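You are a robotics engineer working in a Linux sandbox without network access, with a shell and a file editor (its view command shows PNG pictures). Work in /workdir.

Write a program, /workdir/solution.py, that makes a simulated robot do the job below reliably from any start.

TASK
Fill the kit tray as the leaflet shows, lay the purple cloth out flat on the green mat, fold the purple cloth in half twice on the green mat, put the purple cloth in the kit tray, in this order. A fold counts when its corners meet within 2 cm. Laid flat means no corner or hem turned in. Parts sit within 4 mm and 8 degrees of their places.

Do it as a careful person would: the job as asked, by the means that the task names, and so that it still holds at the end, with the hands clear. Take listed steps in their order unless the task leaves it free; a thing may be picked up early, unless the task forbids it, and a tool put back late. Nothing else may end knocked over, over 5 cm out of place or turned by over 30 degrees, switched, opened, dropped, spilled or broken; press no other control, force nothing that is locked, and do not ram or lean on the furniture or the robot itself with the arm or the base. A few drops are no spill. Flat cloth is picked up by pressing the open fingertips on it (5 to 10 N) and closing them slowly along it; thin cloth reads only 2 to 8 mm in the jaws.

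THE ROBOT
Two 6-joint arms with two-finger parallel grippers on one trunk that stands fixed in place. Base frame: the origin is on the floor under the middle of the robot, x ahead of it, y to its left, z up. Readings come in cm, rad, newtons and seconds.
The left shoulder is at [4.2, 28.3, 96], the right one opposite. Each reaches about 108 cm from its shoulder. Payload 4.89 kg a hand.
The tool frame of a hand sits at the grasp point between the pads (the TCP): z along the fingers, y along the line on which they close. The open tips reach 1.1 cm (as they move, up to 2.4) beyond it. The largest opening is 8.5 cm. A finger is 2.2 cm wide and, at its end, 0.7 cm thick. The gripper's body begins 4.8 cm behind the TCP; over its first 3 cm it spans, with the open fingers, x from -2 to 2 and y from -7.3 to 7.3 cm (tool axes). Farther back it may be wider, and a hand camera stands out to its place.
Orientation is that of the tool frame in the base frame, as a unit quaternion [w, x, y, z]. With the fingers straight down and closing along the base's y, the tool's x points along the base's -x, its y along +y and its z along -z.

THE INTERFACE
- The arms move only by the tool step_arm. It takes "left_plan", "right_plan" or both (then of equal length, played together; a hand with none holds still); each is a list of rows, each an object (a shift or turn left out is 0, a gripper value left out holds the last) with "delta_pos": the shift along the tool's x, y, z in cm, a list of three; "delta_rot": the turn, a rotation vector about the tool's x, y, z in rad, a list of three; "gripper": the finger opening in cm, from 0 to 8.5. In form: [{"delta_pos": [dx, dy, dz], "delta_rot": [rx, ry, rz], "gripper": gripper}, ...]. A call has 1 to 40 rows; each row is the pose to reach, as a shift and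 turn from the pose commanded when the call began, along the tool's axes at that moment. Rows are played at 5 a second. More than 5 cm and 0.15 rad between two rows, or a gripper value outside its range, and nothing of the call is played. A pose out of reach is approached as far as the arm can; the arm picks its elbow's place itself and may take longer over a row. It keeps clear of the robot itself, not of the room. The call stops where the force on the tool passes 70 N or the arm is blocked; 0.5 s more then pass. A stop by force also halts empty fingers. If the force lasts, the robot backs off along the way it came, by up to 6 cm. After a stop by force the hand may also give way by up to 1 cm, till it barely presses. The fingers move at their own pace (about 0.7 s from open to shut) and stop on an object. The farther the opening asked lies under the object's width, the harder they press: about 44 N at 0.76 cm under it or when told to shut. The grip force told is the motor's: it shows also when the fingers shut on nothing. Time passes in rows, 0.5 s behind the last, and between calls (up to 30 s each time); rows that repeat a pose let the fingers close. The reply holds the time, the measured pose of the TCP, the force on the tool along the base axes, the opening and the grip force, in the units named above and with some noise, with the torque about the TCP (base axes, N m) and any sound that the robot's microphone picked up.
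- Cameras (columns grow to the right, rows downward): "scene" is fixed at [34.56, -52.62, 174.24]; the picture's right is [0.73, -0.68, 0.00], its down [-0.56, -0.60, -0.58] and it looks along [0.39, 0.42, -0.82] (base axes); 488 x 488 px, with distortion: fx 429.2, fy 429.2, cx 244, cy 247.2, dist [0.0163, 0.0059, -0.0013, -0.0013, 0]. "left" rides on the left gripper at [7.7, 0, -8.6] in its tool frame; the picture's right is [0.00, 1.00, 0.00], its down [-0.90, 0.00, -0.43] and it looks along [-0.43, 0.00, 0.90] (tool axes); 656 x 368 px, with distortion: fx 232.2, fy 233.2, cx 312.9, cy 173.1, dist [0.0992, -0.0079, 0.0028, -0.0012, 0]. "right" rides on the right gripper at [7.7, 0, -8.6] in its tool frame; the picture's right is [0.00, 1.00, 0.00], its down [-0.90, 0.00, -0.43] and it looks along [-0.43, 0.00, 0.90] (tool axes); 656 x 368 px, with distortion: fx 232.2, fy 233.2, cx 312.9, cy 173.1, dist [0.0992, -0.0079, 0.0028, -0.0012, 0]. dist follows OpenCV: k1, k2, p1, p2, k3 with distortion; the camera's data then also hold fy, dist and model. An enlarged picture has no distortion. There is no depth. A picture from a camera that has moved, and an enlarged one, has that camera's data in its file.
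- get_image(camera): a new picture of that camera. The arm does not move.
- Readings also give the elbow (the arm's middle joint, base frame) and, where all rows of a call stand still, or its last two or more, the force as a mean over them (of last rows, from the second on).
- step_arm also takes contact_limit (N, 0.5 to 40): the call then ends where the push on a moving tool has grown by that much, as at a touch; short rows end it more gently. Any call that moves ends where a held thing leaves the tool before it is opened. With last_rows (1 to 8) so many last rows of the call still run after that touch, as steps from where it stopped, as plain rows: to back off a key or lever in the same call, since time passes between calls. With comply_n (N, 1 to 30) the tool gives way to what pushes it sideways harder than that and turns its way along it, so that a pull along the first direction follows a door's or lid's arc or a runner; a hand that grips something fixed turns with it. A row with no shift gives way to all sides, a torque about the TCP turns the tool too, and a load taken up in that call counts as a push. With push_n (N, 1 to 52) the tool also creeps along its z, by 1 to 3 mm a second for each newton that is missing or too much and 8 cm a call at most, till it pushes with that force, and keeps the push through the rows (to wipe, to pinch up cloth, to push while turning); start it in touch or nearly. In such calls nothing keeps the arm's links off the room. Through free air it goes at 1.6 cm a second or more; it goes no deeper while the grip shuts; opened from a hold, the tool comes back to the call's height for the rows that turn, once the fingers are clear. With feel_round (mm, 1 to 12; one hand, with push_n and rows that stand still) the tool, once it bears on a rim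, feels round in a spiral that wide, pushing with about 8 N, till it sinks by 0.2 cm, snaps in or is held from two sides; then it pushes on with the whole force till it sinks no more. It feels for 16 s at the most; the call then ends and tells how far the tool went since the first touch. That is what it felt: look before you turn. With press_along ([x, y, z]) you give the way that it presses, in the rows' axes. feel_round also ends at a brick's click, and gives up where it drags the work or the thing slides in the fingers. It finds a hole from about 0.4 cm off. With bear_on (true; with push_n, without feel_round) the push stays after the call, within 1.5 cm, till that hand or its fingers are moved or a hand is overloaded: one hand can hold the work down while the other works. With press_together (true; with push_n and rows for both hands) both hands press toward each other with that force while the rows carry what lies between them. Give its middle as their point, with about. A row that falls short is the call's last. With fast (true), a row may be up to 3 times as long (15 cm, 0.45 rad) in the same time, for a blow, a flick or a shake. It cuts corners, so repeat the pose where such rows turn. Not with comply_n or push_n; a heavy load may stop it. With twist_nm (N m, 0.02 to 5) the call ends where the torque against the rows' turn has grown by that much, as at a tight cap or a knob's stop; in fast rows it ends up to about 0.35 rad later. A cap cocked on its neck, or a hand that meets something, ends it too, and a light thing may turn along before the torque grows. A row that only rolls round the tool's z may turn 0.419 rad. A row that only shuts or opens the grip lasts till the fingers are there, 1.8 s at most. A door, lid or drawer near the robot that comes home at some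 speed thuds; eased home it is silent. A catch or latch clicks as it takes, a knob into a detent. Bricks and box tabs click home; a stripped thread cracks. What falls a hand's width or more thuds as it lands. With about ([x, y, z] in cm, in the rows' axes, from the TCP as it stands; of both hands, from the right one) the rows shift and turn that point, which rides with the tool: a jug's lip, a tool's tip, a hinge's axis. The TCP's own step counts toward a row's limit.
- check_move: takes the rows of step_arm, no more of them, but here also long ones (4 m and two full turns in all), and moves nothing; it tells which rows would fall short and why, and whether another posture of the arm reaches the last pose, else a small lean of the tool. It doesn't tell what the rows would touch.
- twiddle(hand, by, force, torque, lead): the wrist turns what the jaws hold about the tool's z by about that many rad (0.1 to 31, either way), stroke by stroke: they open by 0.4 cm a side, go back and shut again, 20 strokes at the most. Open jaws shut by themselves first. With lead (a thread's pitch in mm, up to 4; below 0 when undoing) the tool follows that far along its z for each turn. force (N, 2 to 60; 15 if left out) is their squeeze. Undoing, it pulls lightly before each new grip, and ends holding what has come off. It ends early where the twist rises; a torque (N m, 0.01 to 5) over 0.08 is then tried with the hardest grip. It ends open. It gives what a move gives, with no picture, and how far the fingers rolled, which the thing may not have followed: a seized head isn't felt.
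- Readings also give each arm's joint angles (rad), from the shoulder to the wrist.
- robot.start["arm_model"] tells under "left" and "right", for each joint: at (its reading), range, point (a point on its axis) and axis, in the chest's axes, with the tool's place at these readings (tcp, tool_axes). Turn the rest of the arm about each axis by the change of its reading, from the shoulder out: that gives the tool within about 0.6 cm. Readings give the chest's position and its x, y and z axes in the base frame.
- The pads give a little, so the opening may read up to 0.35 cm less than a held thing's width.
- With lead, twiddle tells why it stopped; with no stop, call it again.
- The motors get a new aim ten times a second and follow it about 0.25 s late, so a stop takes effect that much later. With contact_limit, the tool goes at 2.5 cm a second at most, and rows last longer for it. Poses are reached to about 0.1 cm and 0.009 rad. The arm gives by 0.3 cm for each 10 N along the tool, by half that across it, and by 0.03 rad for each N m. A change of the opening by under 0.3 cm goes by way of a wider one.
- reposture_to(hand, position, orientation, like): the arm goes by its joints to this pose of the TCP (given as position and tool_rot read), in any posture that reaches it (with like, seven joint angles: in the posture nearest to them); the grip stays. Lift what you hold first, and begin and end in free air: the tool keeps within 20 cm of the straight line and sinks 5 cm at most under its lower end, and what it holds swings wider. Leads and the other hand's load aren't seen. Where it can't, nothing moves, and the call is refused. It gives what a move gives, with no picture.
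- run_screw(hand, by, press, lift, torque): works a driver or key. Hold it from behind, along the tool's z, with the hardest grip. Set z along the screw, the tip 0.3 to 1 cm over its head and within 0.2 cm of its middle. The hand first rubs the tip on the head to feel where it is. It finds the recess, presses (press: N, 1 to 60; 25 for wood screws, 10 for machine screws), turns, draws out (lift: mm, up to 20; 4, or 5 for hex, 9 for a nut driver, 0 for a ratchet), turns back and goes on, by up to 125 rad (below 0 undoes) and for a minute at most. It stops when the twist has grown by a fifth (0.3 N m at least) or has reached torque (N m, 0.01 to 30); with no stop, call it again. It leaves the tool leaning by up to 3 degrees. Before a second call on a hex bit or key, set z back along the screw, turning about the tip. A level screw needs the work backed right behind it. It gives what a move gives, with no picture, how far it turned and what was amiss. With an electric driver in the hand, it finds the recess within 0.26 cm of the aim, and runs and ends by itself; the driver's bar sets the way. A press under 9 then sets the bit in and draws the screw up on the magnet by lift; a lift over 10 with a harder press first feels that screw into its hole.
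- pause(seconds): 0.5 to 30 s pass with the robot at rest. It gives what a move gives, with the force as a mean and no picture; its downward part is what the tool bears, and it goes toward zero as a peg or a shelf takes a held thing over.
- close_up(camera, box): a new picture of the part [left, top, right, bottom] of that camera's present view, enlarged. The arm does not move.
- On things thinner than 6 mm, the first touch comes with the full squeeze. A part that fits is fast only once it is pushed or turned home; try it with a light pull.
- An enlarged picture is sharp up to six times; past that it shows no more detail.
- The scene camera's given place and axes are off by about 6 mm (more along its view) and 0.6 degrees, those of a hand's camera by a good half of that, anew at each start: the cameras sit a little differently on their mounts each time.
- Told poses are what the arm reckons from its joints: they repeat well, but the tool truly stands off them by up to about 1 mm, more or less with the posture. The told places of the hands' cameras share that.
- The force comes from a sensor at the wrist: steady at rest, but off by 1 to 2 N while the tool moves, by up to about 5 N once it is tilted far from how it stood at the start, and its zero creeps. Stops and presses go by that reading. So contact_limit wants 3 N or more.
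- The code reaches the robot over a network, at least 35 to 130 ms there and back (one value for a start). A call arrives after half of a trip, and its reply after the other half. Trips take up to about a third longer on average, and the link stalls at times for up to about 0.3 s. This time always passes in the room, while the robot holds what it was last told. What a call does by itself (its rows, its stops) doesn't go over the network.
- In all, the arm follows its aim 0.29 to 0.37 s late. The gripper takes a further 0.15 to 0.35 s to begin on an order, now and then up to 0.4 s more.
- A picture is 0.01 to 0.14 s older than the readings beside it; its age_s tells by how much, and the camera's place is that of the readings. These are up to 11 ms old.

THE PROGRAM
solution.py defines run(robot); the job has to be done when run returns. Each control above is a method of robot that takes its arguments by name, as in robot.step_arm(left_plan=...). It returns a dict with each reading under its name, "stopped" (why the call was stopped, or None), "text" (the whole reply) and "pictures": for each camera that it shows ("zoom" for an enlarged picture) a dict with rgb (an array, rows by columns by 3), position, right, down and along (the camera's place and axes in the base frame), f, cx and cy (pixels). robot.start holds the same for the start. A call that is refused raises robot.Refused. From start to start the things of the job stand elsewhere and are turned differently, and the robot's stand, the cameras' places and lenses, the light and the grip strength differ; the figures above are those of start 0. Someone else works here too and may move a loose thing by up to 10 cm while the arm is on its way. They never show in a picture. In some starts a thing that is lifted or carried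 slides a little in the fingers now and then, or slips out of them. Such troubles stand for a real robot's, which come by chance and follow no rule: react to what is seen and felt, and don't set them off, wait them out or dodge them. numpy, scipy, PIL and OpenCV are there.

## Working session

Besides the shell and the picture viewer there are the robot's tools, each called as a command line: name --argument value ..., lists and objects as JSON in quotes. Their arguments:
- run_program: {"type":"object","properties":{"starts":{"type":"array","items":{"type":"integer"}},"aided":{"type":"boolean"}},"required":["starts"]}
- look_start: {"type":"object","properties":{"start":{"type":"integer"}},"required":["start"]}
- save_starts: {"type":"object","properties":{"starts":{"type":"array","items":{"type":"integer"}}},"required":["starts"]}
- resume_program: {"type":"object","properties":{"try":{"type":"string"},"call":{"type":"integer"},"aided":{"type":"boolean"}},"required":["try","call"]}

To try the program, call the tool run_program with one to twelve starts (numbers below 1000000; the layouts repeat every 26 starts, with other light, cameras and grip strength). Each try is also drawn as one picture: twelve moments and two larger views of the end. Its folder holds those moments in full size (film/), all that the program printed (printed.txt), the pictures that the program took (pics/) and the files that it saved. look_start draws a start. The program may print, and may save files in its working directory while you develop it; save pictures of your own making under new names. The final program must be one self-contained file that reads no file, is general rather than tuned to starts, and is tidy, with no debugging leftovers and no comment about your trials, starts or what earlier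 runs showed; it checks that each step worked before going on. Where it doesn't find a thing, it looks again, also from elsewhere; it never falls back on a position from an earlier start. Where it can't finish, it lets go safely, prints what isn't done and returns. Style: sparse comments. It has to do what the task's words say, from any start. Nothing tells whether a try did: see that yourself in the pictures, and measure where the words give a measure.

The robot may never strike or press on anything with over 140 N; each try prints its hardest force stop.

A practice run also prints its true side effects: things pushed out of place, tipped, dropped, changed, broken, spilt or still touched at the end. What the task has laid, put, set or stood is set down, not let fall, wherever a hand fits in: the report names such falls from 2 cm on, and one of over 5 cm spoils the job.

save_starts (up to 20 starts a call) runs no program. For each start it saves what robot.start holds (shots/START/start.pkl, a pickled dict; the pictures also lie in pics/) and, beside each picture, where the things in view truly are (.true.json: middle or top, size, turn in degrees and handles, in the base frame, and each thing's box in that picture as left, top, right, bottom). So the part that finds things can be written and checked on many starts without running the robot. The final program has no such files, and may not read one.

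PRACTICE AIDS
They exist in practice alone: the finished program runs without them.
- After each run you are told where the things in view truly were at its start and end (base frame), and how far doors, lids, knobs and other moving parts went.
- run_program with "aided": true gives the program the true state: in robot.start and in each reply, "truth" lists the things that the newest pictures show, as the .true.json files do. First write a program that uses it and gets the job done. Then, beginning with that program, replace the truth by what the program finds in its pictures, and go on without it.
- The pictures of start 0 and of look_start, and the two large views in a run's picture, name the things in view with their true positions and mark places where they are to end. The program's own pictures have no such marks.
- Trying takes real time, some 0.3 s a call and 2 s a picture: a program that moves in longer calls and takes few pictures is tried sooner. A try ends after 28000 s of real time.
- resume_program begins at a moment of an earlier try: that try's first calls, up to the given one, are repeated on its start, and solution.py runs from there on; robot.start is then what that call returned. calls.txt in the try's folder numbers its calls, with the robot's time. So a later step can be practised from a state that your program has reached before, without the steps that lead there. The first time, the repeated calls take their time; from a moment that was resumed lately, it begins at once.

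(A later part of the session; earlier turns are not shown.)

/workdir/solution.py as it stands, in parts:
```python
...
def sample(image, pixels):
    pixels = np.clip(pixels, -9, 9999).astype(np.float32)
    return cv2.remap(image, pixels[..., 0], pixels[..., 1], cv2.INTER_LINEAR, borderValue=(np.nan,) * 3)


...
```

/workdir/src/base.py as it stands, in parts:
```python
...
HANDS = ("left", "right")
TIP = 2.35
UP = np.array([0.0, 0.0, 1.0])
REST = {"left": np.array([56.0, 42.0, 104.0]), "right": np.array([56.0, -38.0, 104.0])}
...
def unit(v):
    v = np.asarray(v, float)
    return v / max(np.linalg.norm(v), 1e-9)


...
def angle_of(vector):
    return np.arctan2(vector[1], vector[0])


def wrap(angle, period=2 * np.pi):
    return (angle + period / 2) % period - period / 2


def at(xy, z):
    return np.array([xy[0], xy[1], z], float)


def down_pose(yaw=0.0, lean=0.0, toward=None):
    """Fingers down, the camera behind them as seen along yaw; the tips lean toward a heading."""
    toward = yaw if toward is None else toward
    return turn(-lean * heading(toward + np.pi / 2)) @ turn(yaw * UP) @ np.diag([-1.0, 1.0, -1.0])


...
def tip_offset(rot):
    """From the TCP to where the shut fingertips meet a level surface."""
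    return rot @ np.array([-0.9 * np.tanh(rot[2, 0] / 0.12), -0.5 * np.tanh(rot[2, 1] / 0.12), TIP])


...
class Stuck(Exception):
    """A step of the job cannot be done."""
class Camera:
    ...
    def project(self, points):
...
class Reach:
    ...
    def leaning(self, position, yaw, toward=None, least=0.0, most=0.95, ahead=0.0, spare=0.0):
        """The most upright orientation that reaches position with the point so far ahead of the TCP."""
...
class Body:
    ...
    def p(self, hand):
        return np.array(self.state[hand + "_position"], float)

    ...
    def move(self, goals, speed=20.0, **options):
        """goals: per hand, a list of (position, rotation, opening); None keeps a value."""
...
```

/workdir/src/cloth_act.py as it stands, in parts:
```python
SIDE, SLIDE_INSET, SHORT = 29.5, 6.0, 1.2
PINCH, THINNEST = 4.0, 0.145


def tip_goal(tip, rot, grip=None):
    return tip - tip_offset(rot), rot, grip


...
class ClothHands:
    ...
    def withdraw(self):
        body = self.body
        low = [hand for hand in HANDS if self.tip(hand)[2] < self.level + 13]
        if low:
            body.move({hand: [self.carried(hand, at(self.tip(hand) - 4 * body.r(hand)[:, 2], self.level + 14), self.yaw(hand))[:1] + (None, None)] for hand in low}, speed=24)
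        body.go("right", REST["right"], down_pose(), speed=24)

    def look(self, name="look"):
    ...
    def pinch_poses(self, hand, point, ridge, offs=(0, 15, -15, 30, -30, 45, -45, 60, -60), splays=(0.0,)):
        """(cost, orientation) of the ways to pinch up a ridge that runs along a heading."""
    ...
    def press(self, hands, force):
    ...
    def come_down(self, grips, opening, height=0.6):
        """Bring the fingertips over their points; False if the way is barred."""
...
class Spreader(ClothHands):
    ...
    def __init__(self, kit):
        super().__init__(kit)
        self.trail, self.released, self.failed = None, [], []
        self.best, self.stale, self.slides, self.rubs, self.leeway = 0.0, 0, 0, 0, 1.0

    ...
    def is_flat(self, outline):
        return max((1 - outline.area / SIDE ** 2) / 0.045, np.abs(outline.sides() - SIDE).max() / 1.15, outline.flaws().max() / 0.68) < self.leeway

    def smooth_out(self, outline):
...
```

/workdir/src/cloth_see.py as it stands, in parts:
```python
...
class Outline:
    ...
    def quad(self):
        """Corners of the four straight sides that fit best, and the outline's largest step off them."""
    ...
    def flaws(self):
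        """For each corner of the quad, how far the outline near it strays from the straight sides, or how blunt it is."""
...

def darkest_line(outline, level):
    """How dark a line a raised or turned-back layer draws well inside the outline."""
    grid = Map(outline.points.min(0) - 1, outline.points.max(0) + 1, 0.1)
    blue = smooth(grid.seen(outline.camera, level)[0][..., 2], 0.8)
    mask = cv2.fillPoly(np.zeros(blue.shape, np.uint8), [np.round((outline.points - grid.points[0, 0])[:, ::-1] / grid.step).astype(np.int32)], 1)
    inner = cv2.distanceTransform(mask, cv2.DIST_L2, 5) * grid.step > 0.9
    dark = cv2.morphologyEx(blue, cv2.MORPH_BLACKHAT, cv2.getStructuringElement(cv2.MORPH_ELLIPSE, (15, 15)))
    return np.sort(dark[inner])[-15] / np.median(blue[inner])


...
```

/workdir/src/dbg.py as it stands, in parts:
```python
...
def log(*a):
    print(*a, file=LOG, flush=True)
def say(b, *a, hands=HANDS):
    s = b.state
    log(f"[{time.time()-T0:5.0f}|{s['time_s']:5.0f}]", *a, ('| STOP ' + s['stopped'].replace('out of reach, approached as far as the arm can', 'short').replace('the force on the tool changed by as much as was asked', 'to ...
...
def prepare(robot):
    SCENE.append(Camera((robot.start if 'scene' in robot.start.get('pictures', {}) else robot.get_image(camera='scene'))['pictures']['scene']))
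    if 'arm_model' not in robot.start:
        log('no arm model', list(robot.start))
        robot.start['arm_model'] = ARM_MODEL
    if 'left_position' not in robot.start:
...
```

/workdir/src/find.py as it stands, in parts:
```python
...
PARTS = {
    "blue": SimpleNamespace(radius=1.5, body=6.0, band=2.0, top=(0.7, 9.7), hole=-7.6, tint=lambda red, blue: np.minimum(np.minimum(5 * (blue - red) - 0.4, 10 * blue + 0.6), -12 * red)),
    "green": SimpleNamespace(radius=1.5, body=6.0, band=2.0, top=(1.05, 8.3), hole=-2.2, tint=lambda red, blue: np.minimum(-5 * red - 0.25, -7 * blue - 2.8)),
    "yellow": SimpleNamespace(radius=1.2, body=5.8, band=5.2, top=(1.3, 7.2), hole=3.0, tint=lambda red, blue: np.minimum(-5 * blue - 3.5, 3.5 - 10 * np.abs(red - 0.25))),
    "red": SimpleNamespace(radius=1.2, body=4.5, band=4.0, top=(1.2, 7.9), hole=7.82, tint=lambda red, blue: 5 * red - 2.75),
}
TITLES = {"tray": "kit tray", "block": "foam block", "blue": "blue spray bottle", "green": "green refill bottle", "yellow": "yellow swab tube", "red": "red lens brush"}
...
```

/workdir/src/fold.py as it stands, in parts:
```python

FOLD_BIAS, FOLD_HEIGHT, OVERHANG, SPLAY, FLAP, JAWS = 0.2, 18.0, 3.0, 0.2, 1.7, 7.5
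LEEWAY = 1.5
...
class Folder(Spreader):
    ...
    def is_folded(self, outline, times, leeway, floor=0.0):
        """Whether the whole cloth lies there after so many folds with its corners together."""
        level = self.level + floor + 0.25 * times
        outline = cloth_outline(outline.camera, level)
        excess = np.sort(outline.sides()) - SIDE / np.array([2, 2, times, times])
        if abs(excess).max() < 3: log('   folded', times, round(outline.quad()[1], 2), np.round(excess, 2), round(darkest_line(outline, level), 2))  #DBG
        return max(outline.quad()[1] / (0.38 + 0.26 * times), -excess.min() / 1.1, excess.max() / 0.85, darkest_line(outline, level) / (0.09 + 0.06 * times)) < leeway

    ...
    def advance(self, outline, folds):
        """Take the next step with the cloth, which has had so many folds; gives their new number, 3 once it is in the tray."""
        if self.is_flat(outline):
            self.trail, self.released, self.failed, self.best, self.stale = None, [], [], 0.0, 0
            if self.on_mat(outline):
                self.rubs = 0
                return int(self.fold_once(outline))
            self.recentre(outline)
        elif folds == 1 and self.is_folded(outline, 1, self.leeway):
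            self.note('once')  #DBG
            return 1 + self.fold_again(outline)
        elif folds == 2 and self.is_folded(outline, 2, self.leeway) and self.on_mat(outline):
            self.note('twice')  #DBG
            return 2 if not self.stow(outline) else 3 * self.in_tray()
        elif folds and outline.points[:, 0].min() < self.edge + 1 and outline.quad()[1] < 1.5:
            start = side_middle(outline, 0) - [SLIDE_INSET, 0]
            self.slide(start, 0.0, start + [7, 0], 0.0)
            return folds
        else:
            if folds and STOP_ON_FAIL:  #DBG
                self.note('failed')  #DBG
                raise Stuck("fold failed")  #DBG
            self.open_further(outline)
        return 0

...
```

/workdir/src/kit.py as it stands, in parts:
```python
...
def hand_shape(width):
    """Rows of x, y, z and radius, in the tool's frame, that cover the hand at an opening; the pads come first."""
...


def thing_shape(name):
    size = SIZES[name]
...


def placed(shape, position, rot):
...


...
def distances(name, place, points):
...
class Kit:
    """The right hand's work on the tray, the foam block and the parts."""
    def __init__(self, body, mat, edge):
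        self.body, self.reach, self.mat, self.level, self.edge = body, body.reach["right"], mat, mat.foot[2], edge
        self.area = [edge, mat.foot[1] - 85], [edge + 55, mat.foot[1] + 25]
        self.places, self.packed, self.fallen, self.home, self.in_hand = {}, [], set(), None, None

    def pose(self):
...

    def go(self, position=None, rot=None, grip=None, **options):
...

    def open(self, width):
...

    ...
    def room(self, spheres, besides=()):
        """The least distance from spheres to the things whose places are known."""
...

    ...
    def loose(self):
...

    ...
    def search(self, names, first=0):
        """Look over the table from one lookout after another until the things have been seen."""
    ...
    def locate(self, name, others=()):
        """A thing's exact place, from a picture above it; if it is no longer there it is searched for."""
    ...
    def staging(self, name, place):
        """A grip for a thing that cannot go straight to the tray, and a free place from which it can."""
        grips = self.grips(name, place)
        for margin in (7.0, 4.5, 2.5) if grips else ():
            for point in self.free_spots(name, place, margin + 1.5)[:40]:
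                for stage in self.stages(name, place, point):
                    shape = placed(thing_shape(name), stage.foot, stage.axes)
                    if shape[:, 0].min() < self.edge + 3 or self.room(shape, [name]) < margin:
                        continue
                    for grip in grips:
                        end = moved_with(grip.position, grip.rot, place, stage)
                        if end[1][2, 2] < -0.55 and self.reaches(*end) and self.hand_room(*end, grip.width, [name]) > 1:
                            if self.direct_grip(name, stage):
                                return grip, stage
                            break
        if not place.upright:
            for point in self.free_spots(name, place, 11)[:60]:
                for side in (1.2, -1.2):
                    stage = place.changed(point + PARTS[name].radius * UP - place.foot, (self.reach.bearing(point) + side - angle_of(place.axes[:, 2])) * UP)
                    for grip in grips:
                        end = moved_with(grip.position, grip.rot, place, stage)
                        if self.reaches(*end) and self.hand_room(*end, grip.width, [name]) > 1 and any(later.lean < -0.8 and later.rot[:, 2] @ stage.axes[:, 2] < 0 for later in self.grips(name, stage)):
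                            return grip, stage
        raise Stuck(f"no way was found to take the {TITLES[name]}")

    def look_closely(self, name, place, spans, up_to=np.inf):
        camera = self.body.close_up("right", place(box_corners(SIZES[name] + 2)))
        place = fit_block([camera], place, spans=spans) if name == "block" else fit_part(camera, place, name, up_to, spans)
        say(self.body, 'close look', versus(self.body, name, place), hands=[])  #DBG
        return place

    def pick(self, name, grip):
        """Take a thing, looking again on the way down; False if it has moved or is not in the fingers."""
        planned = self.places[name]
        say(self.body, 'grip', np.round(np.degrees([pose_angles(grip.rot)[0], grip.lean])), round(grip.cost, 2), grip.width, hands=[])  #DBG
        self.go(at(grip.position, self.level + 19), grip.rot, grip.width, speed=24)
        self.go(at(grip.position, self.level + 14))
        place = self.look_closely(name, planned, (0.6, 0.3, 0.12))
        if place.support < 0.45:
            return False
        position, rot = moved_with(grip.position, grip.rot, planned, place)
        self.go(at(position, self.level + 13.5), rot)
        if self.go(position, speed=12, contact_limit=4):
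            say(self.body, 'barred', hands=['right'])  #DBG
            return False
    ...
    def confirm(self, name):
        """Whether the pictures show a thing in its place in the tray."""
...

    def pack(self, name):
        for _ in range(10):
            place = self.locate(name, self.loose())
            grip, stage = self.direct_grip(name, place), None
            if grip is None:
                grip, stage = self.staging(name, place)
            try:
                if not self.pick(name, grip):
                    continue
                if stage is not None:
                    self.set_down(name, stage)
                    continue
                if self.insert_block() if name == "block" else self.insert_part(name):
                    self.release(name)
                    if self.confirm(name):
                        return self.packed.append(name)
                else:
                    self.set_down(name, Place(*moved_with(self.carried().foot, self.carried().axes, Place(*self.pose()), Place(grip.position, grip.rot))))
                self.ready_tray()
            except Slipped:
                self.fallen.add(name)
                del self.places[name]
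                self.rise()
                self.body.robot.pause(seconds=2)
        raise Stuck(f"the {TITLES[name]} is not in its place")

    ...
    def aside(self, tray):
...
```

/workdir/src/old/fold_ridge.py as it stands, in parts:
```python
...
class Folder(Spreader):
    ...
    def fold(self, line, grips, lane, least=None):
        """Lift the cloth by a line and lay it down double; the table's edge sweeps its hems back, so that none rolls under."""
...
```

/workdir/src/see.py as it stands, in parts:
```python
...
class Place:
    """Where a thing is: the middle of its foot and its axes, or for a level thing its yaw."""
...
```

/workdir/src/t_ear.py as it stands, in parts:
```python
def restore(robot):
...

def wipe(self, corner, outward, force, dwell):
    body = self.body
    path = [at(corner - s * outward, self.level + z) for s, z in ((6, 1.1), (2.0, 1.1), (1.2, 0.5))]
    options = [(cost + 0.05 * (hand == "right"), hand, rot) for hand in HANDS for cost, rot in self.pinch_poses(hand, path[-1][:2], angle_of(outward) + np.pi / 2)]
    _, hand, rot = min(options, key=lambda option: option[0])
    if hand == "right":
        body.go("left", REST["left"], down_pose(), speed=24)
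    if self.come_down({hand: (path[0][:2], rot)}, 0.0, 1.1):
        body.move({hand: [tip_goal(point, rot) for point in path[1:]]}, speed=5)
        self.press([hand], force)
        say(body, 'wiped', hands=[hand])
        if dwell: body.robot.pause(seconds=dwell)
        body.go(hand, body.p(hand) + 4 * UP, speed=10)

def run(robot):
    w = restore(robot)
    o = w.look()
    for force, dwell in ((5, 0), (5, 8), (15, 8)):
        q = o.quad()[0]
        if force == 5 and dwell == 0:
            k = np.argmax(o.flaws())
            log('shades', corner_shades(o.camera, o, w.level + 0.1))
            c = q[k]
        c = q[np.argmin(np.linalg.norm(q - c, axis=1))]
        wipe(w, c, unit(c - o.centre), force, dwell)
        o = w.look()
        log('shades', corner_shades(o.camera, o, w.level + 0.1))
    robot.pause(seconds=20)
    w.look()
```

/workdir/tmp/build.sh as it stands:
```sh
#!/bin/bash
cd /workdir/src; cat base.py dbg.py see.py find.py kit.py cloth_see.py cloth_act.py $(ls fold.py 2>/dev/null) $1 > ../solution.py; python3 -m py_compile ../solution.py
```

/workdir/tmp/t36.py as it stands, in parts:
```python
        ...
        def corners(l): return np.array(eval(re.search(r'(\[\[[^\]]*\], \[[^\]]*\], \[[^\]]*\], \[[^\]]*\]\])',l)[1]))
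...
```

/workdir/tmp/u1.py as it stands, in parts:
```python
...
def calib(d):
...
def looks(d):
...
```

View /workdir/tmp/m.png

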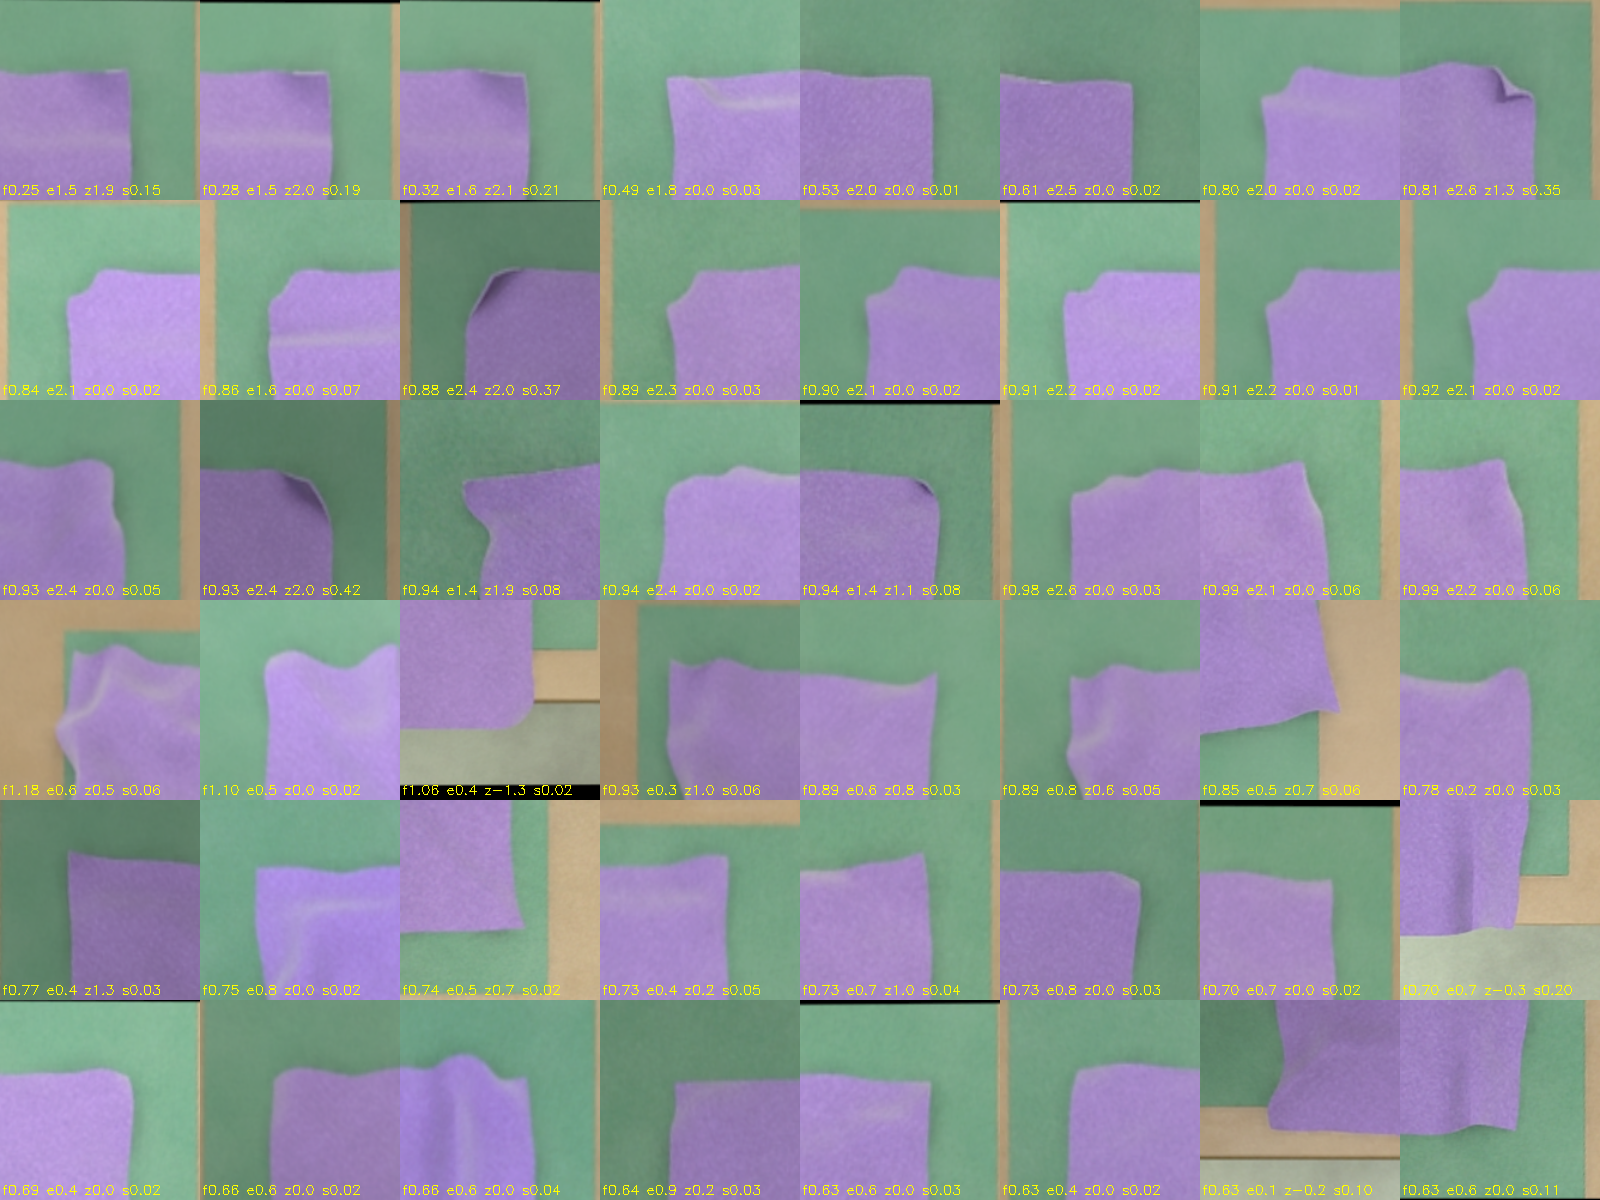

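```bash
cd /workdir && cat > tmp/u8.py <<'EOF'
import sys; sys.path.insert(0,'/workdir/tmp')
import pickle,numpy as np,cv2
from u1 import *
R=pickle.load(open('tmp/corners.pkl','rb'))
def gap(P,q,j,rad):
    axes=np.array([S.unit(q[j]-q[j-1]),S.unit(q[j]-q[(j+1)%4])])
    L=(P[np.linalg.norm(P-q[j],axis=1)<rad]-q[j])@np.linalg.inv(axes)
    return np.linalg.norm(L-L.max(0),axis=1).min() if len(L) else 9
for r in R: r['err']=np.hypot(max(r['inn'],0),r['side'])
ears=[r for r in R if r['err']>1.7 and r['flaw']<1.2]; good=[r for r in R if r['err']<0.9 and r['flaw']<0.68]
import os
if not os.path.exists('tmp/l064.pkl'):
    out=[]
    for s in (103,104,105,106,107,108,109,110,112,113,114):
        for k in looks('runs/064_start%d'%s):
            if k.o.area>815: out.append((s,k.n,k.o.points,k.o.quad()[0],k.o.flaws()))
    pickle.dump(out,open('tmp/l064.pkl','wb'))
U=pickle.load(open('tmp/l064.pkl','rb'))
for rad in (3.5,4.5,6):
    print(rad,'ears',np.round(sorted(gap(r['points'],r['q'],r['j'],rad) for r in ears),2))
    print('   good',np.round(np.percentile([gap(r['points'],r['q'],r['j'],rad) for r in good],[50,75,90,95,98,99,100]),2))
for s,n,P,q,f in U:
    print(s,n,np.round(f,2),np.round([gap(P,q,j,4.5) for j in range(4)],2),'<<<' if f.max()<0.68 else '')
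EOF
python3 tmp/u8.py
```

```text
3.5 ears [0.19 0.26 0.31 0.66 0.74 0.93 0.94 1.06 1.06 1.08 1.12 1.13 1.14 1.16
 1.21 1.22 1.23 1.34 1.36 1.38 1.38 1.4  1.41 1.46 1.47 1.47 1.49 1.53
 1.54 1.58]
   good [0.24 0.35 0.48 0.55 0.65 0.72 1.28]
4.5 ears [0.28 0.33 0.35 0.93 0.94 0.97 1.03 1.06 1.13 1.17 1.19 1.21 1.23 1.23
 1.23 1.3  1.34 1.38 1.38 1.4  1.41 1.46 1.46 1.47 1.47 1.48 1.49 1.54
 1.58 1.64]
   good [0.26 0.38 0.53 0.61 0.7  0.75 1.31]
6 ears [0.37 0.5  0.59 0.93 1.06 1.13 1.16 1.17 1.19 1.21 1.21 1.23 1.25 1.32
 1.33 1.38 1.38 1.4  1.41 1.41 1.45 1.47 1.47 1.48 1.49 1.52 1.54 1.55
 1.58 1.64]
   good [0.31 0.42 0.6  0.68 0.75 0.78 1.31]
103 266 [0.23 0.37 0.44 0.25] [0.22 0.22 0.38 0.24] <<<
104 329 [0.19 0.24 0.61 0.25] [0.19 0.16 0.56 0.16] <<<
104 340 [0.18 0.18 0.52 0.19] [0.2  0.14 0.47 0.15] <<<
105 317 [0.54 0.38 0.75 0.32] [0.61 0.18 0.24 0.32] 
105 340 [0.25 0.6  0.34 0.62] [0.3  0.65 0.12 0.18] <<<
106 515 [0.57 0.21 0.55 1.05] [0.48 0.25 0.44 0.11] 
106 538 [0.54 0.17 0.44 0.44] [0.49 0.24 0.43 0.1 ] <<<
107 442 [0.48 0.28 0.96 0.58] [0.5  0.4  1.54 0.13] 
107 488 [0.21 0.21 0.97 0.61] [0.26 0.21 1.51 0.14] 
107 539 [0.15 0.41 1.03 0.17] [0.33 0.3  1.55 0.11] 
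107 574 [0.44 0.27 0.68 0.68] [0.46 0.19 0.25 0.31] <<<
108 321 [0.21 0.33 0.21 0.3 ] [0.12 0.24 0.33 0.16] <<<
109 302 [0.24 0.67 0.59 0.6 ] [0.16 0.43 0.12 0.45] <<<
110 411 [0.37 1.22 0.32 1.45] [0.37 1.14 0.16 0.53] 
110 434 [1.22 0.68 0.36 0.26] [1.18 0.07 0.41 0.3 ] 
110 515 [0.32 0.34 1.03 0.21] [0.16 0.16 0.91 0.16] 
110 557 [0.28 0.2  0.96 0.24] [0.29 0.13 0.93 0.25] 
110 590 [0.83 0.32 0.93 0.51] [1.19 0.29 0.54 0.15] 
110 614 [0.81 0.37 0.76 0.49] [1.19 0.31 0.5  0.14] 
110 714 [0.97 0.25 2.25 0.2 ] [1.11 0.38 2.16 0.17] 
110 747 [1.2  0.41 1.08 0.19] [1.43 0.3  0.93 0.21] 
110 770 [1.15 0.34 1.1  0.4 ] [1.41 0.22 0.98 0.21] 
110 883 [0.96 0.36 1.06 0.23] [1.29 0.26 0.83 0.21] 
110 996 [0.56 0.51 0.73 0.44] [0.68 0.13 1.08 0.16] 
110 1188 [0.45 0.33 0.91 0.31] [0.37 0.42 0.66 0.22] 
110 1250 [1.03 0.15 0.79 0.63] [0.83 0.09 0.75 0.47] 
110 1283 [0.99 0.21 0.66 0.43] [0.88 0.22 1.42 0.32] 
110 1305 [0.97 0.24 0.89 0.53] [0.9  0.23 0.65 0.37] 
110 1338 [0.53 0.67 1.24 0.17] [0.52 0.45 1.27 0.22] 
110 1360 [0.65 0.37 0.53 0.16] [0.59 0.3  1.11 0.22] <<<
112 274 [0.21 0.37 0.24 0.34] [0.27 0.09 0.17 0.43] <<<
112 287 [0.24 0.32 0.3  0.27] [0.33 0.1  0.2  0.28] <<<
113 373 [0.46 0.59 0.79 1.05] [0.38 0.58 0.1  0.48] 
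113 424 [0.41 0.35 0.7  0.79] [0.38 0.45 0.11 1.51] 
113 547 [0.62 0.64 0.52 0.4 ] [0.95 0.62 0.85 0.21] <<<
113 594 [0.36 0.35 0.91 0.41] [0.43 0.3  0.86 0.14] 
113 714 [0.47 1.39 0.39 0.5 ] [0.36 2.36 0.61 0.36] 
113 859 [0.19 0.23 0.66 0.85] [0.16 0.33 1.2  0.25] 
113 903 [0.18 0.22 1.02 0.66] [0.27 0.19 1.02 0.22] 
113 936 [0.58 0.75 1.03 0.34] [0.5  0.2  0.34 0.29] 
113 958 [0.57 0.55 0.68 0.43] [0.55 0.16 0.34 0.3 ] 
114 303 [0.16 0.32 0.94 0.15] [0.21 0.24 0.87 0.14] 
114 419 [0.14 0.36 0.25 0.18] [0.27 0.16 0.32 0.17] <<<
```

```bash
cd /workdir && cat > tmp/u9.py <<'EOF'
import re,glob,numpy as np,itertools
rows=[]
for d in sorted(glob.glob('runs/0[56]*_start*')):
    if int(d[5:8])<55: continue
    try: L=open(d+'/log.txt').read().splitlines()
    except: continue
    state=None
    for l in L:
        if ' laid over' in l: state='over'; continue
        m=re.match(r'\[.*?\] (look|in tray) (\[\[.*?\]\]) .* area (\d+) off ([\d.]+) sides (\[.*?\])',l)
        if not m: continue
        c=np.array(eval(m[2])); sp=max(np.linalg.norm((a-b)[:2]) for a,b in itertools.combinations(c,2))
        sides=np.array(eval(m[5]))*(0.992 if m[1]=='look' else 1)
        if state=='over' and m[1]=='look':
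            cur=dict(d=d[5:],ex=sides.max()-14.75,mn=14.75-sides.min(),off=float(m[4]),mat=sp,tray=np.nan); state='seen'
            if cur['ex']<1.3 and cur['mn']<1.3 and cur['off']<1.1: rows.append(cur)
        elif state=='seen' and m[1]=='in tray': cur['tray']=sp; state=None
for r in sorted(rows,key=lambda r:r['ex']): print(r['d'].replace('_start',' '),*['%s %.2f'%(k,r[k]) for k in ('ex','mn','off','mat','tray')])
EOF
python3 tmp/u9.py; sed -n '/^def spot/,/^def measure/p' src/find.py | head -70
```

```text
062 80 ex 0.11 mn 0.46 off 0.58 mat 1.92 tray nan
058 41 ex 0.16 mn 0.08 off 0.20 mat 1.61 tray 1.65
062 102 ex 0.16 mn 0.02 off 0.41 mat 2.04 tray 0.89
060 23 ex 0.18 mn 0.14 off 0.19 mat 0.73 tray 1.08
061 62 ex 0.18 mn 0.09 off 0.20 mat 1.80 tray 2.59
062 84 ex 0.18 mn 0.19 off 0.34 mat 1.81 tray 1.72
058 39 ex 0.19 mn 0.16 off 0.39 mat 1.89 tray 1.21
062 79 ex 0.21 mn 0.33 off 0.34 mat 1.52 tray 1.10
062 90 ex 0.21 mn 0.18 off 0.29 mat 1.06 tray 1.70
061 72 ex 0.22 mn 0.12 off 0.24 mat 0.92 tray 1.82
061 59 ex 0.24 mn 0.28 off 0.26 mat 0.54 tray 1.66
061 77 ex 0.24 mn 0.32 off 0.25 mat 0.98 tray 1.22
058 47 ex 0.25 mn 0.29 off 0.43 mat 2.20 tray 1.75
061 66 ex 0.25 mn 0.28 off 0.42 mat 1.43 tray 0.92
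058 35 ex 0.26 mn 0.40 off 0.33 mat 1.57 tray 1.44
062 85 ex 0.26 mn 0.23 off 0.40 mat 2.09 tray 1.40
061 60 ex 0.27 mn 0.19 off 0.26 mat 0.81 tray 1.46
058 30 ex 0.28 mn 0.38 off 0.19 mat 0.51 tray 1.43
058 29 ex 0.29 mn 0.24 off 0.90 mat 15.42 tray 2.14
058 32 ex 0.30 mn -0.14 off 0.43 mat 1.65 tray 1.92
062 83 ex 0.30 mn 0.26 off 0.35 mat 1.30 tray nan
058 42 ex 0.32 mn 0.09 off 0.38 mat 0.92 tray 0.95
061 74 ex 0.33 mn 0.09 off 0.24 mat 0.58 tray 1.58
061 71 ex 0.38 mn 0.15 off 0.53 mat 1.73 tray 1.03
062 81 ex 0.42 mn 0.11 off 0.20 mat 1.30 tray 1.81
058 44 ex 0.44 mn -0.13 off 0.77 mat 10.25 tray 0.98
062 82 ex 0.44 mn 0.25 off 0.24 mat 0.78 tray 1.71
062 86 ex 0.46 mn 0.31 off 0.30 mat 1.98 tray 0.76
058 30 ex 0.53 mn 0.20 off 0.73 mat 3.85 tray 3.27
061 76 ex 0.57 mn 0.18 off 0.32 mat 1.42 tray 1.58
058 27 ex 0.65 mn 0.26 off 0.66 mat 1.71 tray 1.53
058 32 ex 0.72 mn 0.41 off 0.99 mat 1.44 tray nan
058 28 ex 0.75 mn 0.25 off 0.87 mat 0.76 tray nan
058 32 ex 0.90 mn 0.44 off 0.75 mat 1.27 tray nan
def spot_part(area, camera, name, level, tray, axes):
    """The likeliest place of a part along one of the axes: its colour where it belongs, none beside it, its lid on top."""
    part, radius = PARTS[name], PARTS[name].radius
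    image, free = area.seen(camera, level + 1.0)
    near = cv2.dilate((free & (colour_of(name, image) > 0.5)).astype(np.uint8), np.ones((int(5 / area.step),) * 2, np.uint8)) > 0
    if tray is not None:
        near &= np.abs((np.abs((area.points - tray.foot[:2]) @ tray.axes[:2, :2]) - TRAY_SIZE[:2] / 2).max(-1)) > 0.8
    cells, best = np.flatnonzero(near)[:20000], None
    if not len(cells):
        return None
    own = [(radius, 0, z) for z in np.linspace(0.7, part.band, 3)]
    own += [(*(1.25 * heading(angle))[:2], 6.35) for angle in (-1.0, -0.3, 0.3, 1.0)] if part.band < 3 else [(0.8 * radius, side * 0.6 * radius, part.band / 2) for side in (1, -1)]
    marks = np.array(own + [(radius + 0.4, 0, -0.7), (0, radius + 0.8, 1.5), (0, -radius - 0.8, 1.5), (0, 0, part.top[1] - 0.4)])
    for axis in axes:
        feet = np.column_stack([area.points.reshape(-1, 2)[cells], np.full(len(cells), level + radius * (1 - axis[2]))])
        across = np.cross(axis, camera.position - feet)
        across /= np.linalg.norm(across, axis=1, keepdims=True)
        colours, free = colours_at(camera, feet[:, None] + marks[:, :1] * np.cross(across, axis)[:, None] + marks[:, 1:2] * across[:, None] + marks[:, 2:] * axis)
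        colour, lid, scores = free * colour_of(name, colours), colours[:, -1], np.zeros(near.shape, np.float32)
        scores.flat[cells] = 0.75 * (colour[:, :-4].mean(1) - colour[:, -4:].mean(1)) + 0.25 * (free[:, -1] & (is_dark(lid) | (is_white(lid) & (name != "red"))))
        rank = cv2.GaussianBlur(scores, (0, 0), 0.25 / area.step).flat[cells]
        if best is None or rank.max() > best.rank:
            best = Place(feet[rank.argmax()], turn(np.pi / 2 * np.cross(UP, axis)))
            best.rank, best.score = rank.max(), scores.flat[cells[rank.argmax()]]
    return best


def spot(camera, name, level, low, high, tray=None, fallen=False):
    """Rough places that a thing may have within a part of the table, the likeliest first."""
    if name == "tray":
        places = [Map(low, high).rectangle(camera, TRAY_SIZE, level, lambda rgb: np.where(is_table(rgb) | is_mat(rgb), -1.0, 0.6 + 0.4 * is_white(rgb)))]
    elif name == "block":
        places = [Map(low, high).rectangle(camera, BLOCK_SIZE, level, lambda rgb: 2.0 * is_dark(rgb) - 1)]
    else:
        ways = [[UP]] + [[heading(angle) for angle in np.arange(0, 6.2, 0.2)]] * fallen
        places = [spot_part(Map(low, high, 0.25), camera, name, level, tray, axes) for axes in ways]
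    return sorted((place for place in places if place is not None and place.score > 0.6), key=lambda place: -place.score)


def overlap(tray, mat):
    """How far the tray reaches over the mat's right edge."""
    return tray(box_corners(TRAY_SIZE))[:4, 1].max() - (mat.foot[1] - MAT_SIZE[1] / 2)


def resting(tray, mat):
    """The tray as it rests on the table, and on the mat's edge where it reaches over that."""
    tray = Place(at(tray.foot, mat.foot[2]), tray.yaw)
    half, over = tray(box_corners(TRAY_SIZE))[:, 1].max() - tray.foot[1], overlap(tray, mat)
    slope = MAT_SIZE[2] / max(2 * half - over, half) * (over > 0)
    return tray.changed(slope * half * UP, (slope, 0, 0))


def fit_tray(camera, place, mat, spans=(1.6, 0.7, 0.25)):
    return fit_place([camera], resting(place, mat), rim_lines, bright_line, spans=spans)


def fit_block(cameras, place, holes=PARTS, loose=(1, 1, 0, 0, 0, 0.1), spans=(0.4, 0.15), outer=True):
    return fit_place(cameras, place, block_edges(holes, outer), brighter_out, loose, spans)


def fit_part(camera, place, name, up_to=np.inf, spans=(0.7, 0.3, 0.12)):
    return fit_place([camera], place, part_edges(name, up_to), any_step, (2, 2, 0, 0, 0, 0 if place.upright else 0.3), spans)


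def shows_part(camera, place, name):
    """Whether a part's colour is seen on its upper half at a place."""
    part, toward = PARTS[name], angle_of(place.local(camera.position))
    rings = ((1.3, 6.25), (1.2, 6.5)) if part.band < 3 else ((part.radius, part.band - 0.8), (part.radius, part.band))
    points = np.array([arc(radius, z, toward, 0.8)[:, :3] for radius, z in rings])
    return colour_of(name, np.nan_to_num(sample(camera.image, camera.project(place(points))))).mean() > 0.5
```

```bash
cd /workdir && grep -h "^FOLD_BIAS" runs/062_start79/solution.py runs/061_start59/solution.py runs/058_start41/solution.py; grep -n "def leaning" -A12 src/base.py; grep -n "^def measure" -A14 src/find.py; python3 - <<'EOF'
import re
def sub(path,old,new,count=1):
    s=open(path).read(); assert s.count(old)>=1,(path,old); open(path,'w').write(s.replace(old,new,count))
# corner measures
sub('src/cloth_see.py','''

def darkest_line(outline, level):''','''
    def gaps(self):
        """For each corner, how far the outline stays from the right angle that encloses it there."""
        corners, gaps = self.quad()[0], []
        for k, corner in enumerate(corners):
            sides = np.array([unit(corner - corners[k - 1]), unit(corner - corners[k - 3])])
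            near = (self.points[np.linalg.norm(self.points - corner, axis=1) < 4.5] - corner) @ np.linalg.pinv(sides)
            gaps.append(np.linalg.norm(near - near.max(0), axis=1).min() if len(near) else np.inf)
        return np.array(gaps)


def corner_shades(outline, level):
    """For each corner of the quad, how dark a shade a standing tip casts near it."""
    corners, shades, camera = outline.quad()[0], [], outline.camera
    steps = np.stack(np.meshgrid(*[np.arange(0, 6, 0.15)] * 2), -1).reshape(-1, 2)
    for k, corner in enumerate(corners):
        points = corner + steps @ [unit(corners[k - 1] - corner), unit(corners[k - 3] - corner)]
        inside = np.array([outline.inside(point) > 0.25 for point in points])
        near = inside & (np.linalg.norm(steps, axis=1) < 4.2)
        grey = np.nan_to_num(sample(camera.image, camera.project(np.column_stack([points, np.full(len(points), level)]))[None]))[0].mean(-1)
        shades.append(1 - np.percentile(grey[near], 3) / max(np.median(grey[inside]), 1) if near.sum() > 10 else 0.0)
    return np.array(shades)


def darkest_line(outline, level):''')
s=open('src/dbg.py').read(); s=re.sub(r'def corner_shades.*?return np.array\(shades\)\n','',s,flags=re.S); open('src/dbg.py','w').write(s)
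sub('src/cloth_act.py','''        return max((1 - outline.area / SIDE ** 2) / 0.045, np.abs(outline.sides() - SIDE).max() / 1.15, outline.flaws().max() / 0.68) < self.leeway
''','''        amiss = max((1 - outline.area / SIDE ** 2) / 0.045, np.abs(outline.sides() - SIDE).max() / 1.15, outline.flaws().max() / 0.68)
        return amiss < self.leeway and outline.gaps().max() < 0.8

    def lay_down(self, corner, outward):
        """Sweep shut fingertips outward over a standing corner and press it flat."""
        body, path = self.body, [at(corner - inset * outward, self.level + z) for inset, z in WIPE]
        options = [(cost + 0.05 * (hand == "right"), hand, rot) for hand in HANDS for cost, rot in self.pinch_poses(hand, path[-1][:2], angle_of(outward) + np.pi / 2)]
        if not options:
            return
        _, hand, rot = min(options, key=lambda option: option[0])
        self.withdraw()
        if hand == "right":
            body.go("left", REST["left"], down_pose(), speed=24)
        if self.come_down({hand: (path[0][:2], rot)}, 0.0, WIPE[0][1]):
            body.move({hand: [tip_goal(point, rot) for point in path[1:]]}, speed=5)
            self.press([hand], 5)
            say(body, 'wiped', hands=[hand])  #DBG
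            body.go(hand, body.p(hand) + 4 * UP, speed=10)

    def wipe_corners(self, outline):
        """Lay down the standing corners of a nearly flat cloth; False if there are none, or if that was just tried."""
        (corners, off), standing = outline.quad(), []
        if not self.wiped and outline.area > 0.9 * SIDE ** 2 and off < 3:
            log('   shades', np.round(corner_shades(outline, self.level + 0.1), 2), 'gaps', np.round(outline.gaps(), 2))  #DBG
            standing = corners[(corner_shades(outline, self.level + 0.1) > 0.14) & (corners[:, 0] > self.edge + 1)]
        for corner in standing:
            self.lay_down(corner, unit(corner - outline.centre))
        self.wiped = len(standing) > 0
        return self.wiped
''')
sub('src/cloth_act.py','PINCH, THINNEST = 4.0, 0.145\n','PINCH, THINNEST = 4.0, 0.145\nWIPE = ((6.0, 0.8), (3.4, 0.7), (2.1, 1.05), (1.2, 0.5))\n')
sub('src/cloth_act.py','self.trail, self.released, self.failed = None, [], []\n        self.best,','self.trail, self.released, self.failed, self.wiped = None, [], [], False\n        self.best,')
sub('src/fold.py','''        if self.is_flat(outline):
            self.trail''','''        if self.wipe_corners(outline):
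            return 0
        if self.is_flat(outline):
            self.trail''')
sub('src/fold.py','excess.max() / 0.85,','excess.max() / (1.1 - 0.25 * times + floor / 2),')
sub('src/fold.py','0.2, 18.0, 3.0, 0.2, 1.7, 7.5','0.2, 18.0, 3.0, 0.2, 1.5, 7.5')
# kit
sub('src/kit.py','''                            return grip, stage
        raise Stuck(f"no way was found to take the {TITLES[name]}")
''','''                            return grip, stage
        return None, None

    def make_room(self, name):
        """For a thing that cannot be taken: pack a part that is in the way first, or else roll it aside."""
        place = self.places[name]
        shape = placed(thing_shape(name), place.foot, place.axes)
        self.waiting.add(name)
        near = {other: distances(other, self.places[other], shape[:, :3]).min() for other in self.loose() if other in self.places and other not in self.waiting}
        if name in PARTS and min(near.values(), default=np.inf) < 12:
            self.pack(min(near, key=near.get))
        elif place.upright or not self.roll_aside(name, place):
            raise Stuck(f"no way was found to take the {TITLES[name]}")

    def roll_aside(self, name, place):
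        """Roll a lying part under the shut fingertips, away from what it lies against; False if they find no room."""
        across = unit(np.cross(place.axes[:, 2], UP))
        way = max((across, -across), key=lambda way: self.room(placed(thing_shape(name), place.foot + 1.5 * way, place.axes), [name]))
        top, bearing = place([0, 0, 3.2]) + PARTS[name].radius * UP, self.reach.bearing(place.foot)
        for off in (0, 0.4, -0.4, 0.8, -0.8):
            rot = self.reach.leaning(top, bearing + wrap(angle_of(way) + off - bearing, np.pi), ahead=TIP, spare=1.0)
            if rot is not None and self.room(placed(hand_shape(0), top - tip_offset(rot), rot)[12:], [name]) > 0.3:
                position = top - tip_offset(rot)
                self.go(at(position, self.level + 19), rot, 0.0, speed=24)
                if not self.go(position + 1.5 * UP, speed=12, contact_limit=4) and self.go(position - UP, speed=2, contact_limit=3):
                    self.go(self.pose()[0] + 2.0 * way, speed=1.5, push_n=4)
                say(self.body, 'rolled', hands=['right'])  #DBG
                self.go(self.pose()[0] + 3 * UP, speed=4)
                return True
        return False
''')
sub('src/kit.py','''                grip, stage = self.staging(name, place)
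            try:''','''                grip, stage = self.staging(name, place)
            if grip is None:
                self.make_room(name)
                continue
            try:''')
sub('src/kit.py','''    def pack(self, name):
        for _ in range(10):''','''    def pack(self, name):
        for _ in range(16):''')
sub('src/kit.py','self.places, self.packed, self.fallen, self.home, self.in_hand = {}, [], set(), None, None','self.places, self.packed, self.fallen, self.waiting, self.home, self.in_hand = {}, [], set(), set(), None, None')
EOF
grep -n "FLOOR" src/find.py | head -2; sed -n '/def finish/,$p' src/fold.py
```

```text
FOLD_BIAS, FOLD_HEIGHT, OVERHANG, SPLAY, FLAP, JAWS = 0.2, 18.0, 3.0, 0.2, 1.45, 7.5
FOLD_BIAS, FOLD_HEIGHT, OVERHANG, SPLAY, FLAP, JAWS = 0.2, 18.0, 3.0, 0.2, 1.7, 7.5
FOLD_BIAS, FOLD_HEIGHT, OVERHANG, SPLAY, FLAP = 0.2, 18.0, 3.1, 0.2, 1.3
170:    def leaning(self, position, yaw, toward=None, least=0.0, most=0.95, ahead=0.0, spare=0.0):
171-        """The most upright orientation that reaches position with the point so far ahead of the TCP."""
172-        toward = self.bearing(position) if toward is None else toward
173-        for lean in np.arange(least, most, 0.03):
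174-            rot = down_pose(yaw, lean, toward)
175-            if self.allows(position - ahead * rot[:, 2], rot, spare):
176-                return rot
177-        return None
178-
179-    def nearest(self, position, rot):
180-        """The pose itself, or else leant about the fingertips until the arm reaches it."""
181-        tip, across = position + TIP * rot[:, 2], heading(self.bearing(position) + np.pi / 2)
182-        for lean in np.arange(0, 0.8, 0.01):
149:def measure(camera, name, rough, mat):
150-    """The exact place of a thing on the table, from its rough one."""
151-    if name == "tray":
152-        return max((fit_tray(camera, rough.changed([x, 0, 0], half * UP), mat) for x in (0, -2, -4) for half in (0, np.pi)), key=lambda fitted: fitted.support)
153-    if name == "block":
154-        place = fit_place([camera], rough, box_edges(BLOCK_SIZE), brighter_out, spans=(1.5, 0.6, 0.2))
155-        return max((fit_block([camera], place.changed(shift * place.axes[:, 0], half * UP)) for shift in (-0.8, 0, 0.8) for half in (0, np.pi)), key=lambda fitted: fitted.support)
156-    return fit_part(camera, rough, name)
4:SLOT, DIVIDER, COMPARTMENT, FLOOR, WALL, HOLE_DEPTH = 10.88, 7.86, -3.02, 0.3, 0.22, 2.5
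    def finish(self, folds=0):
        """Work on the cloth until it is in the tray; the checks, strict at first, get more leeway as the steps add up."""
        for step in range(120):
            self.leeway = np.interp(step, (25, 85), (1.0, LEEWAY))
            try:
                folds = self.advance(self.look(), folds)
            except (Slipped, self.body.robot.Refused):
                self.set_down()
                folds, self.trail, self.released, self.failed = 0, None, [], self.failed + self.taken
            if folds == 3:
                return
            if time.time() - T0 > LIMIT and not folds:  #DBG
                break  #DBG
        raise Stuck("the purple cloth is not folded and in the tray")
```

```bash
cd /workdir && python3 - <<'EOF'
def sub(path,old,new,count=1):
    s=open(path).read(); assert s.count(old)>=1,(path,old); open(path,'w').write(s.replace(old,new,count))
sub('src/fold.py','0.2, 18.0, 3.0, 0.2, 1.5, 7.5','0.2, 18.0, 3.0, 0.2, 1.7, 7.5')
sub('src/fold.py','''        return max(outline.quad()[1] / (0.38 + 0.26 * times), -excess.min() / 1.1, excess.max() / (1.1 - 0.25 * times + floor / 2),''','''        spare = 0.6 if times == 2 and not floor else 0.85
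        return max(outline.quad()[1] / (0.38 + 0.26 * times), -excess.min() / 1.1, excess.max() / spare,''')
s=open('src/t_ear.py').read()
s=s[:s.index('def wipe(')]+'''
def run(robot):
    if robot.start['time_s'] > 300:
        w = restore(robot)
        folds = 0
        for _ in range(3):
            folds = w.advance(w.look(), folds)
            if folds: break
        o = w.look()
        log('folded', folds, w.is_folded(o, 1, 1.0))
        return
    import pickle
    prepare(robot)
    b = Body(robot)
    b.gains, b.fixes, foot = pickle.load(open('/workdir/runs/064_start111/cal.pkl', 'rb'))
    kit = Kit(b, Place(foot, 0.0), foot[0] - 20.5)
    kit.fallen.add('blue')
    kit.search(['tray', *PARTS])
    kit.locate('tray')
    log('block', kit.confirm('block'))
    kit.packed.append('block')
    try:
        kit.pack('blue')
    except Stuck as e:
        print('stuck', e)
    print(kit.packed)
'''
open('src/t_ear.py','w').write(s)
EOF
python3 -c "
import sys; sys.path.insert(0,'tmp')
from u1 import *
print(calib('runs/064_start111')[2])"; tmp/build.sh t_ear.py
```

```text
[81.51857913 11.44969742 73.97125389]
```

resume_program --try "062_start90" --call 279 --aided true

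```text
start 90: the program ran to its end; ended at 605 s after 45 calls; force stops 0; side effects: none; picture: runs/066_start90/film.png
truly, at the start (base frame, cm): kit tray middle [91.4, -17.1, 75.8], turned 76.0 degrees; foam block middle [69.8, -36.9, 76.1], turned 95.0 degrees; blue spray bottle middle [78.1, -42.4, 78.8], turned -17.0 degrees; green refill bottle middle [87.5, -39.6, 78.1], turned -91.0 degrees; yellow swab tube middle [98.0, -40.0, 77.6], turned -172.0 degrees; red lens brush middle [85.5, -49.3, 77.9], turned -161.0 degrees; purple cloth middle [83.5, 44.7, 76.0], its own corners [[74.2, 46.0, 74.2], [80.3, 42.5, 74.4], [81.2, 38.2, 74.1], [85.3, 56.0, 74.1]], 26% lying open; green mat top [86.5, 11.5, 74.2], turned -90.0 degrees; kit tray top [94.3, -17.8, 74.4], turned 76.0 degrees
truly, at the end (base frame, cm): kit tray middle [85.0, -35.9, 75.7], turned 75.0 degrees; foam block middle [74.5, -33.2, 76.5], turned 75.0 degrees; blue spray bottle middle [72.6, -40.6, 80.8], turned 61.0 degrees; green refill bottle middle [73.9, -35.3, 80.1], turned -18.0 degrees; yellow swab tube middle [75.3, -30.2, 79.6], turned -96.0 degrees; red lens brush middle [76.6, -25.6, 79.9], turned -82.0 degrees; purple cloth middle [77.3, 11.4, 74.5], its own corners [[70.4, -3.2, 75.4], [70.6, -3.5, 74.3], [70.6, 26.2, 74.7], [70.3, 26.0, 74.7]], 50% lying open; green mat top [86.5, 11.5, 74.2], turned -90.0 degrees; kit tray top [87.9, -36.7, 74.3], turned 75.0 degrees
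```

resume_program --try "064_start111" --call 95 --aided true

```text
start 111: the program ran to its end; ended at 358 s after 126 calls; force stops 0; side effects: none; picture: runs/067_start111/film.png
truly, at the start (base frame, cm): kit tray middle [84.6, -15.1, 75.8], turned 99.0 degrees; foam block middle [85.0, -50.7, 76.1], turned -173.0 degrees; blue spray bottle middle [85.1, -41.9, 78.8], turned -165.0 degrees; green refill bottle middle [99.0, -45.8, 78.1], turned -97.0 degrees; yellow swab tube middle [68.6, -37.4, 77.6], turned 116.0 degrees; red lens brush middle [74.1, -33.8, 77.9], turned 97.0 degrees; purple cloth middle [89.3, 40.3, 76.0], its own corners [[79.8, 43.7, 75.5], [86.9, 40.0, 74.1], [91.4, 32.9, 76.5], [90.5, 51.9, 74.1]], 31% lying open; green mat top [81.5, 11.5, 74.2], turned -90.0 degrees; kit tray top [87.5, -14.6, 74.5], turned 99.0 degrees
truly, at the end (base frame, cm): kit tray middle [84.6, -15.1, 75.8], turned 99.0 degrees; foam block middle [73.8, -16.7, 76.6], turned 99.0 degrees; blue spray bottle middle [74.9, -24.3, 80.9], turned 34.0 degrees; green refill bottle middle [99.0, -45.8, 78.1], turned -97.0 degrees; yellow swab tube middle [73.3, -13.8, 79.7], turned -149.0 degrees; red lens brush middle [72.6, -9.1, 80.1], turned 132.0 degrees; purple cloth middle [89.3, 40.3, 76.0], its own corners [[79.8, 43.7, 75.5], [86.9, 40.0, 74.1], [91.4, 32.9, 76.5], [90.5, 51.9, 74.1]], 31% lying open; green mat top [81.5, 11.5, 74.2], turned -90.0 degrees; kit tray top [87.5, -14.6, 74.5], turned 99.0 degrees; leaflet middle [115.8, -22.7, 87.3], turned -91.0 degrees
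['block', 'red', 'yellow', 'blue']
```

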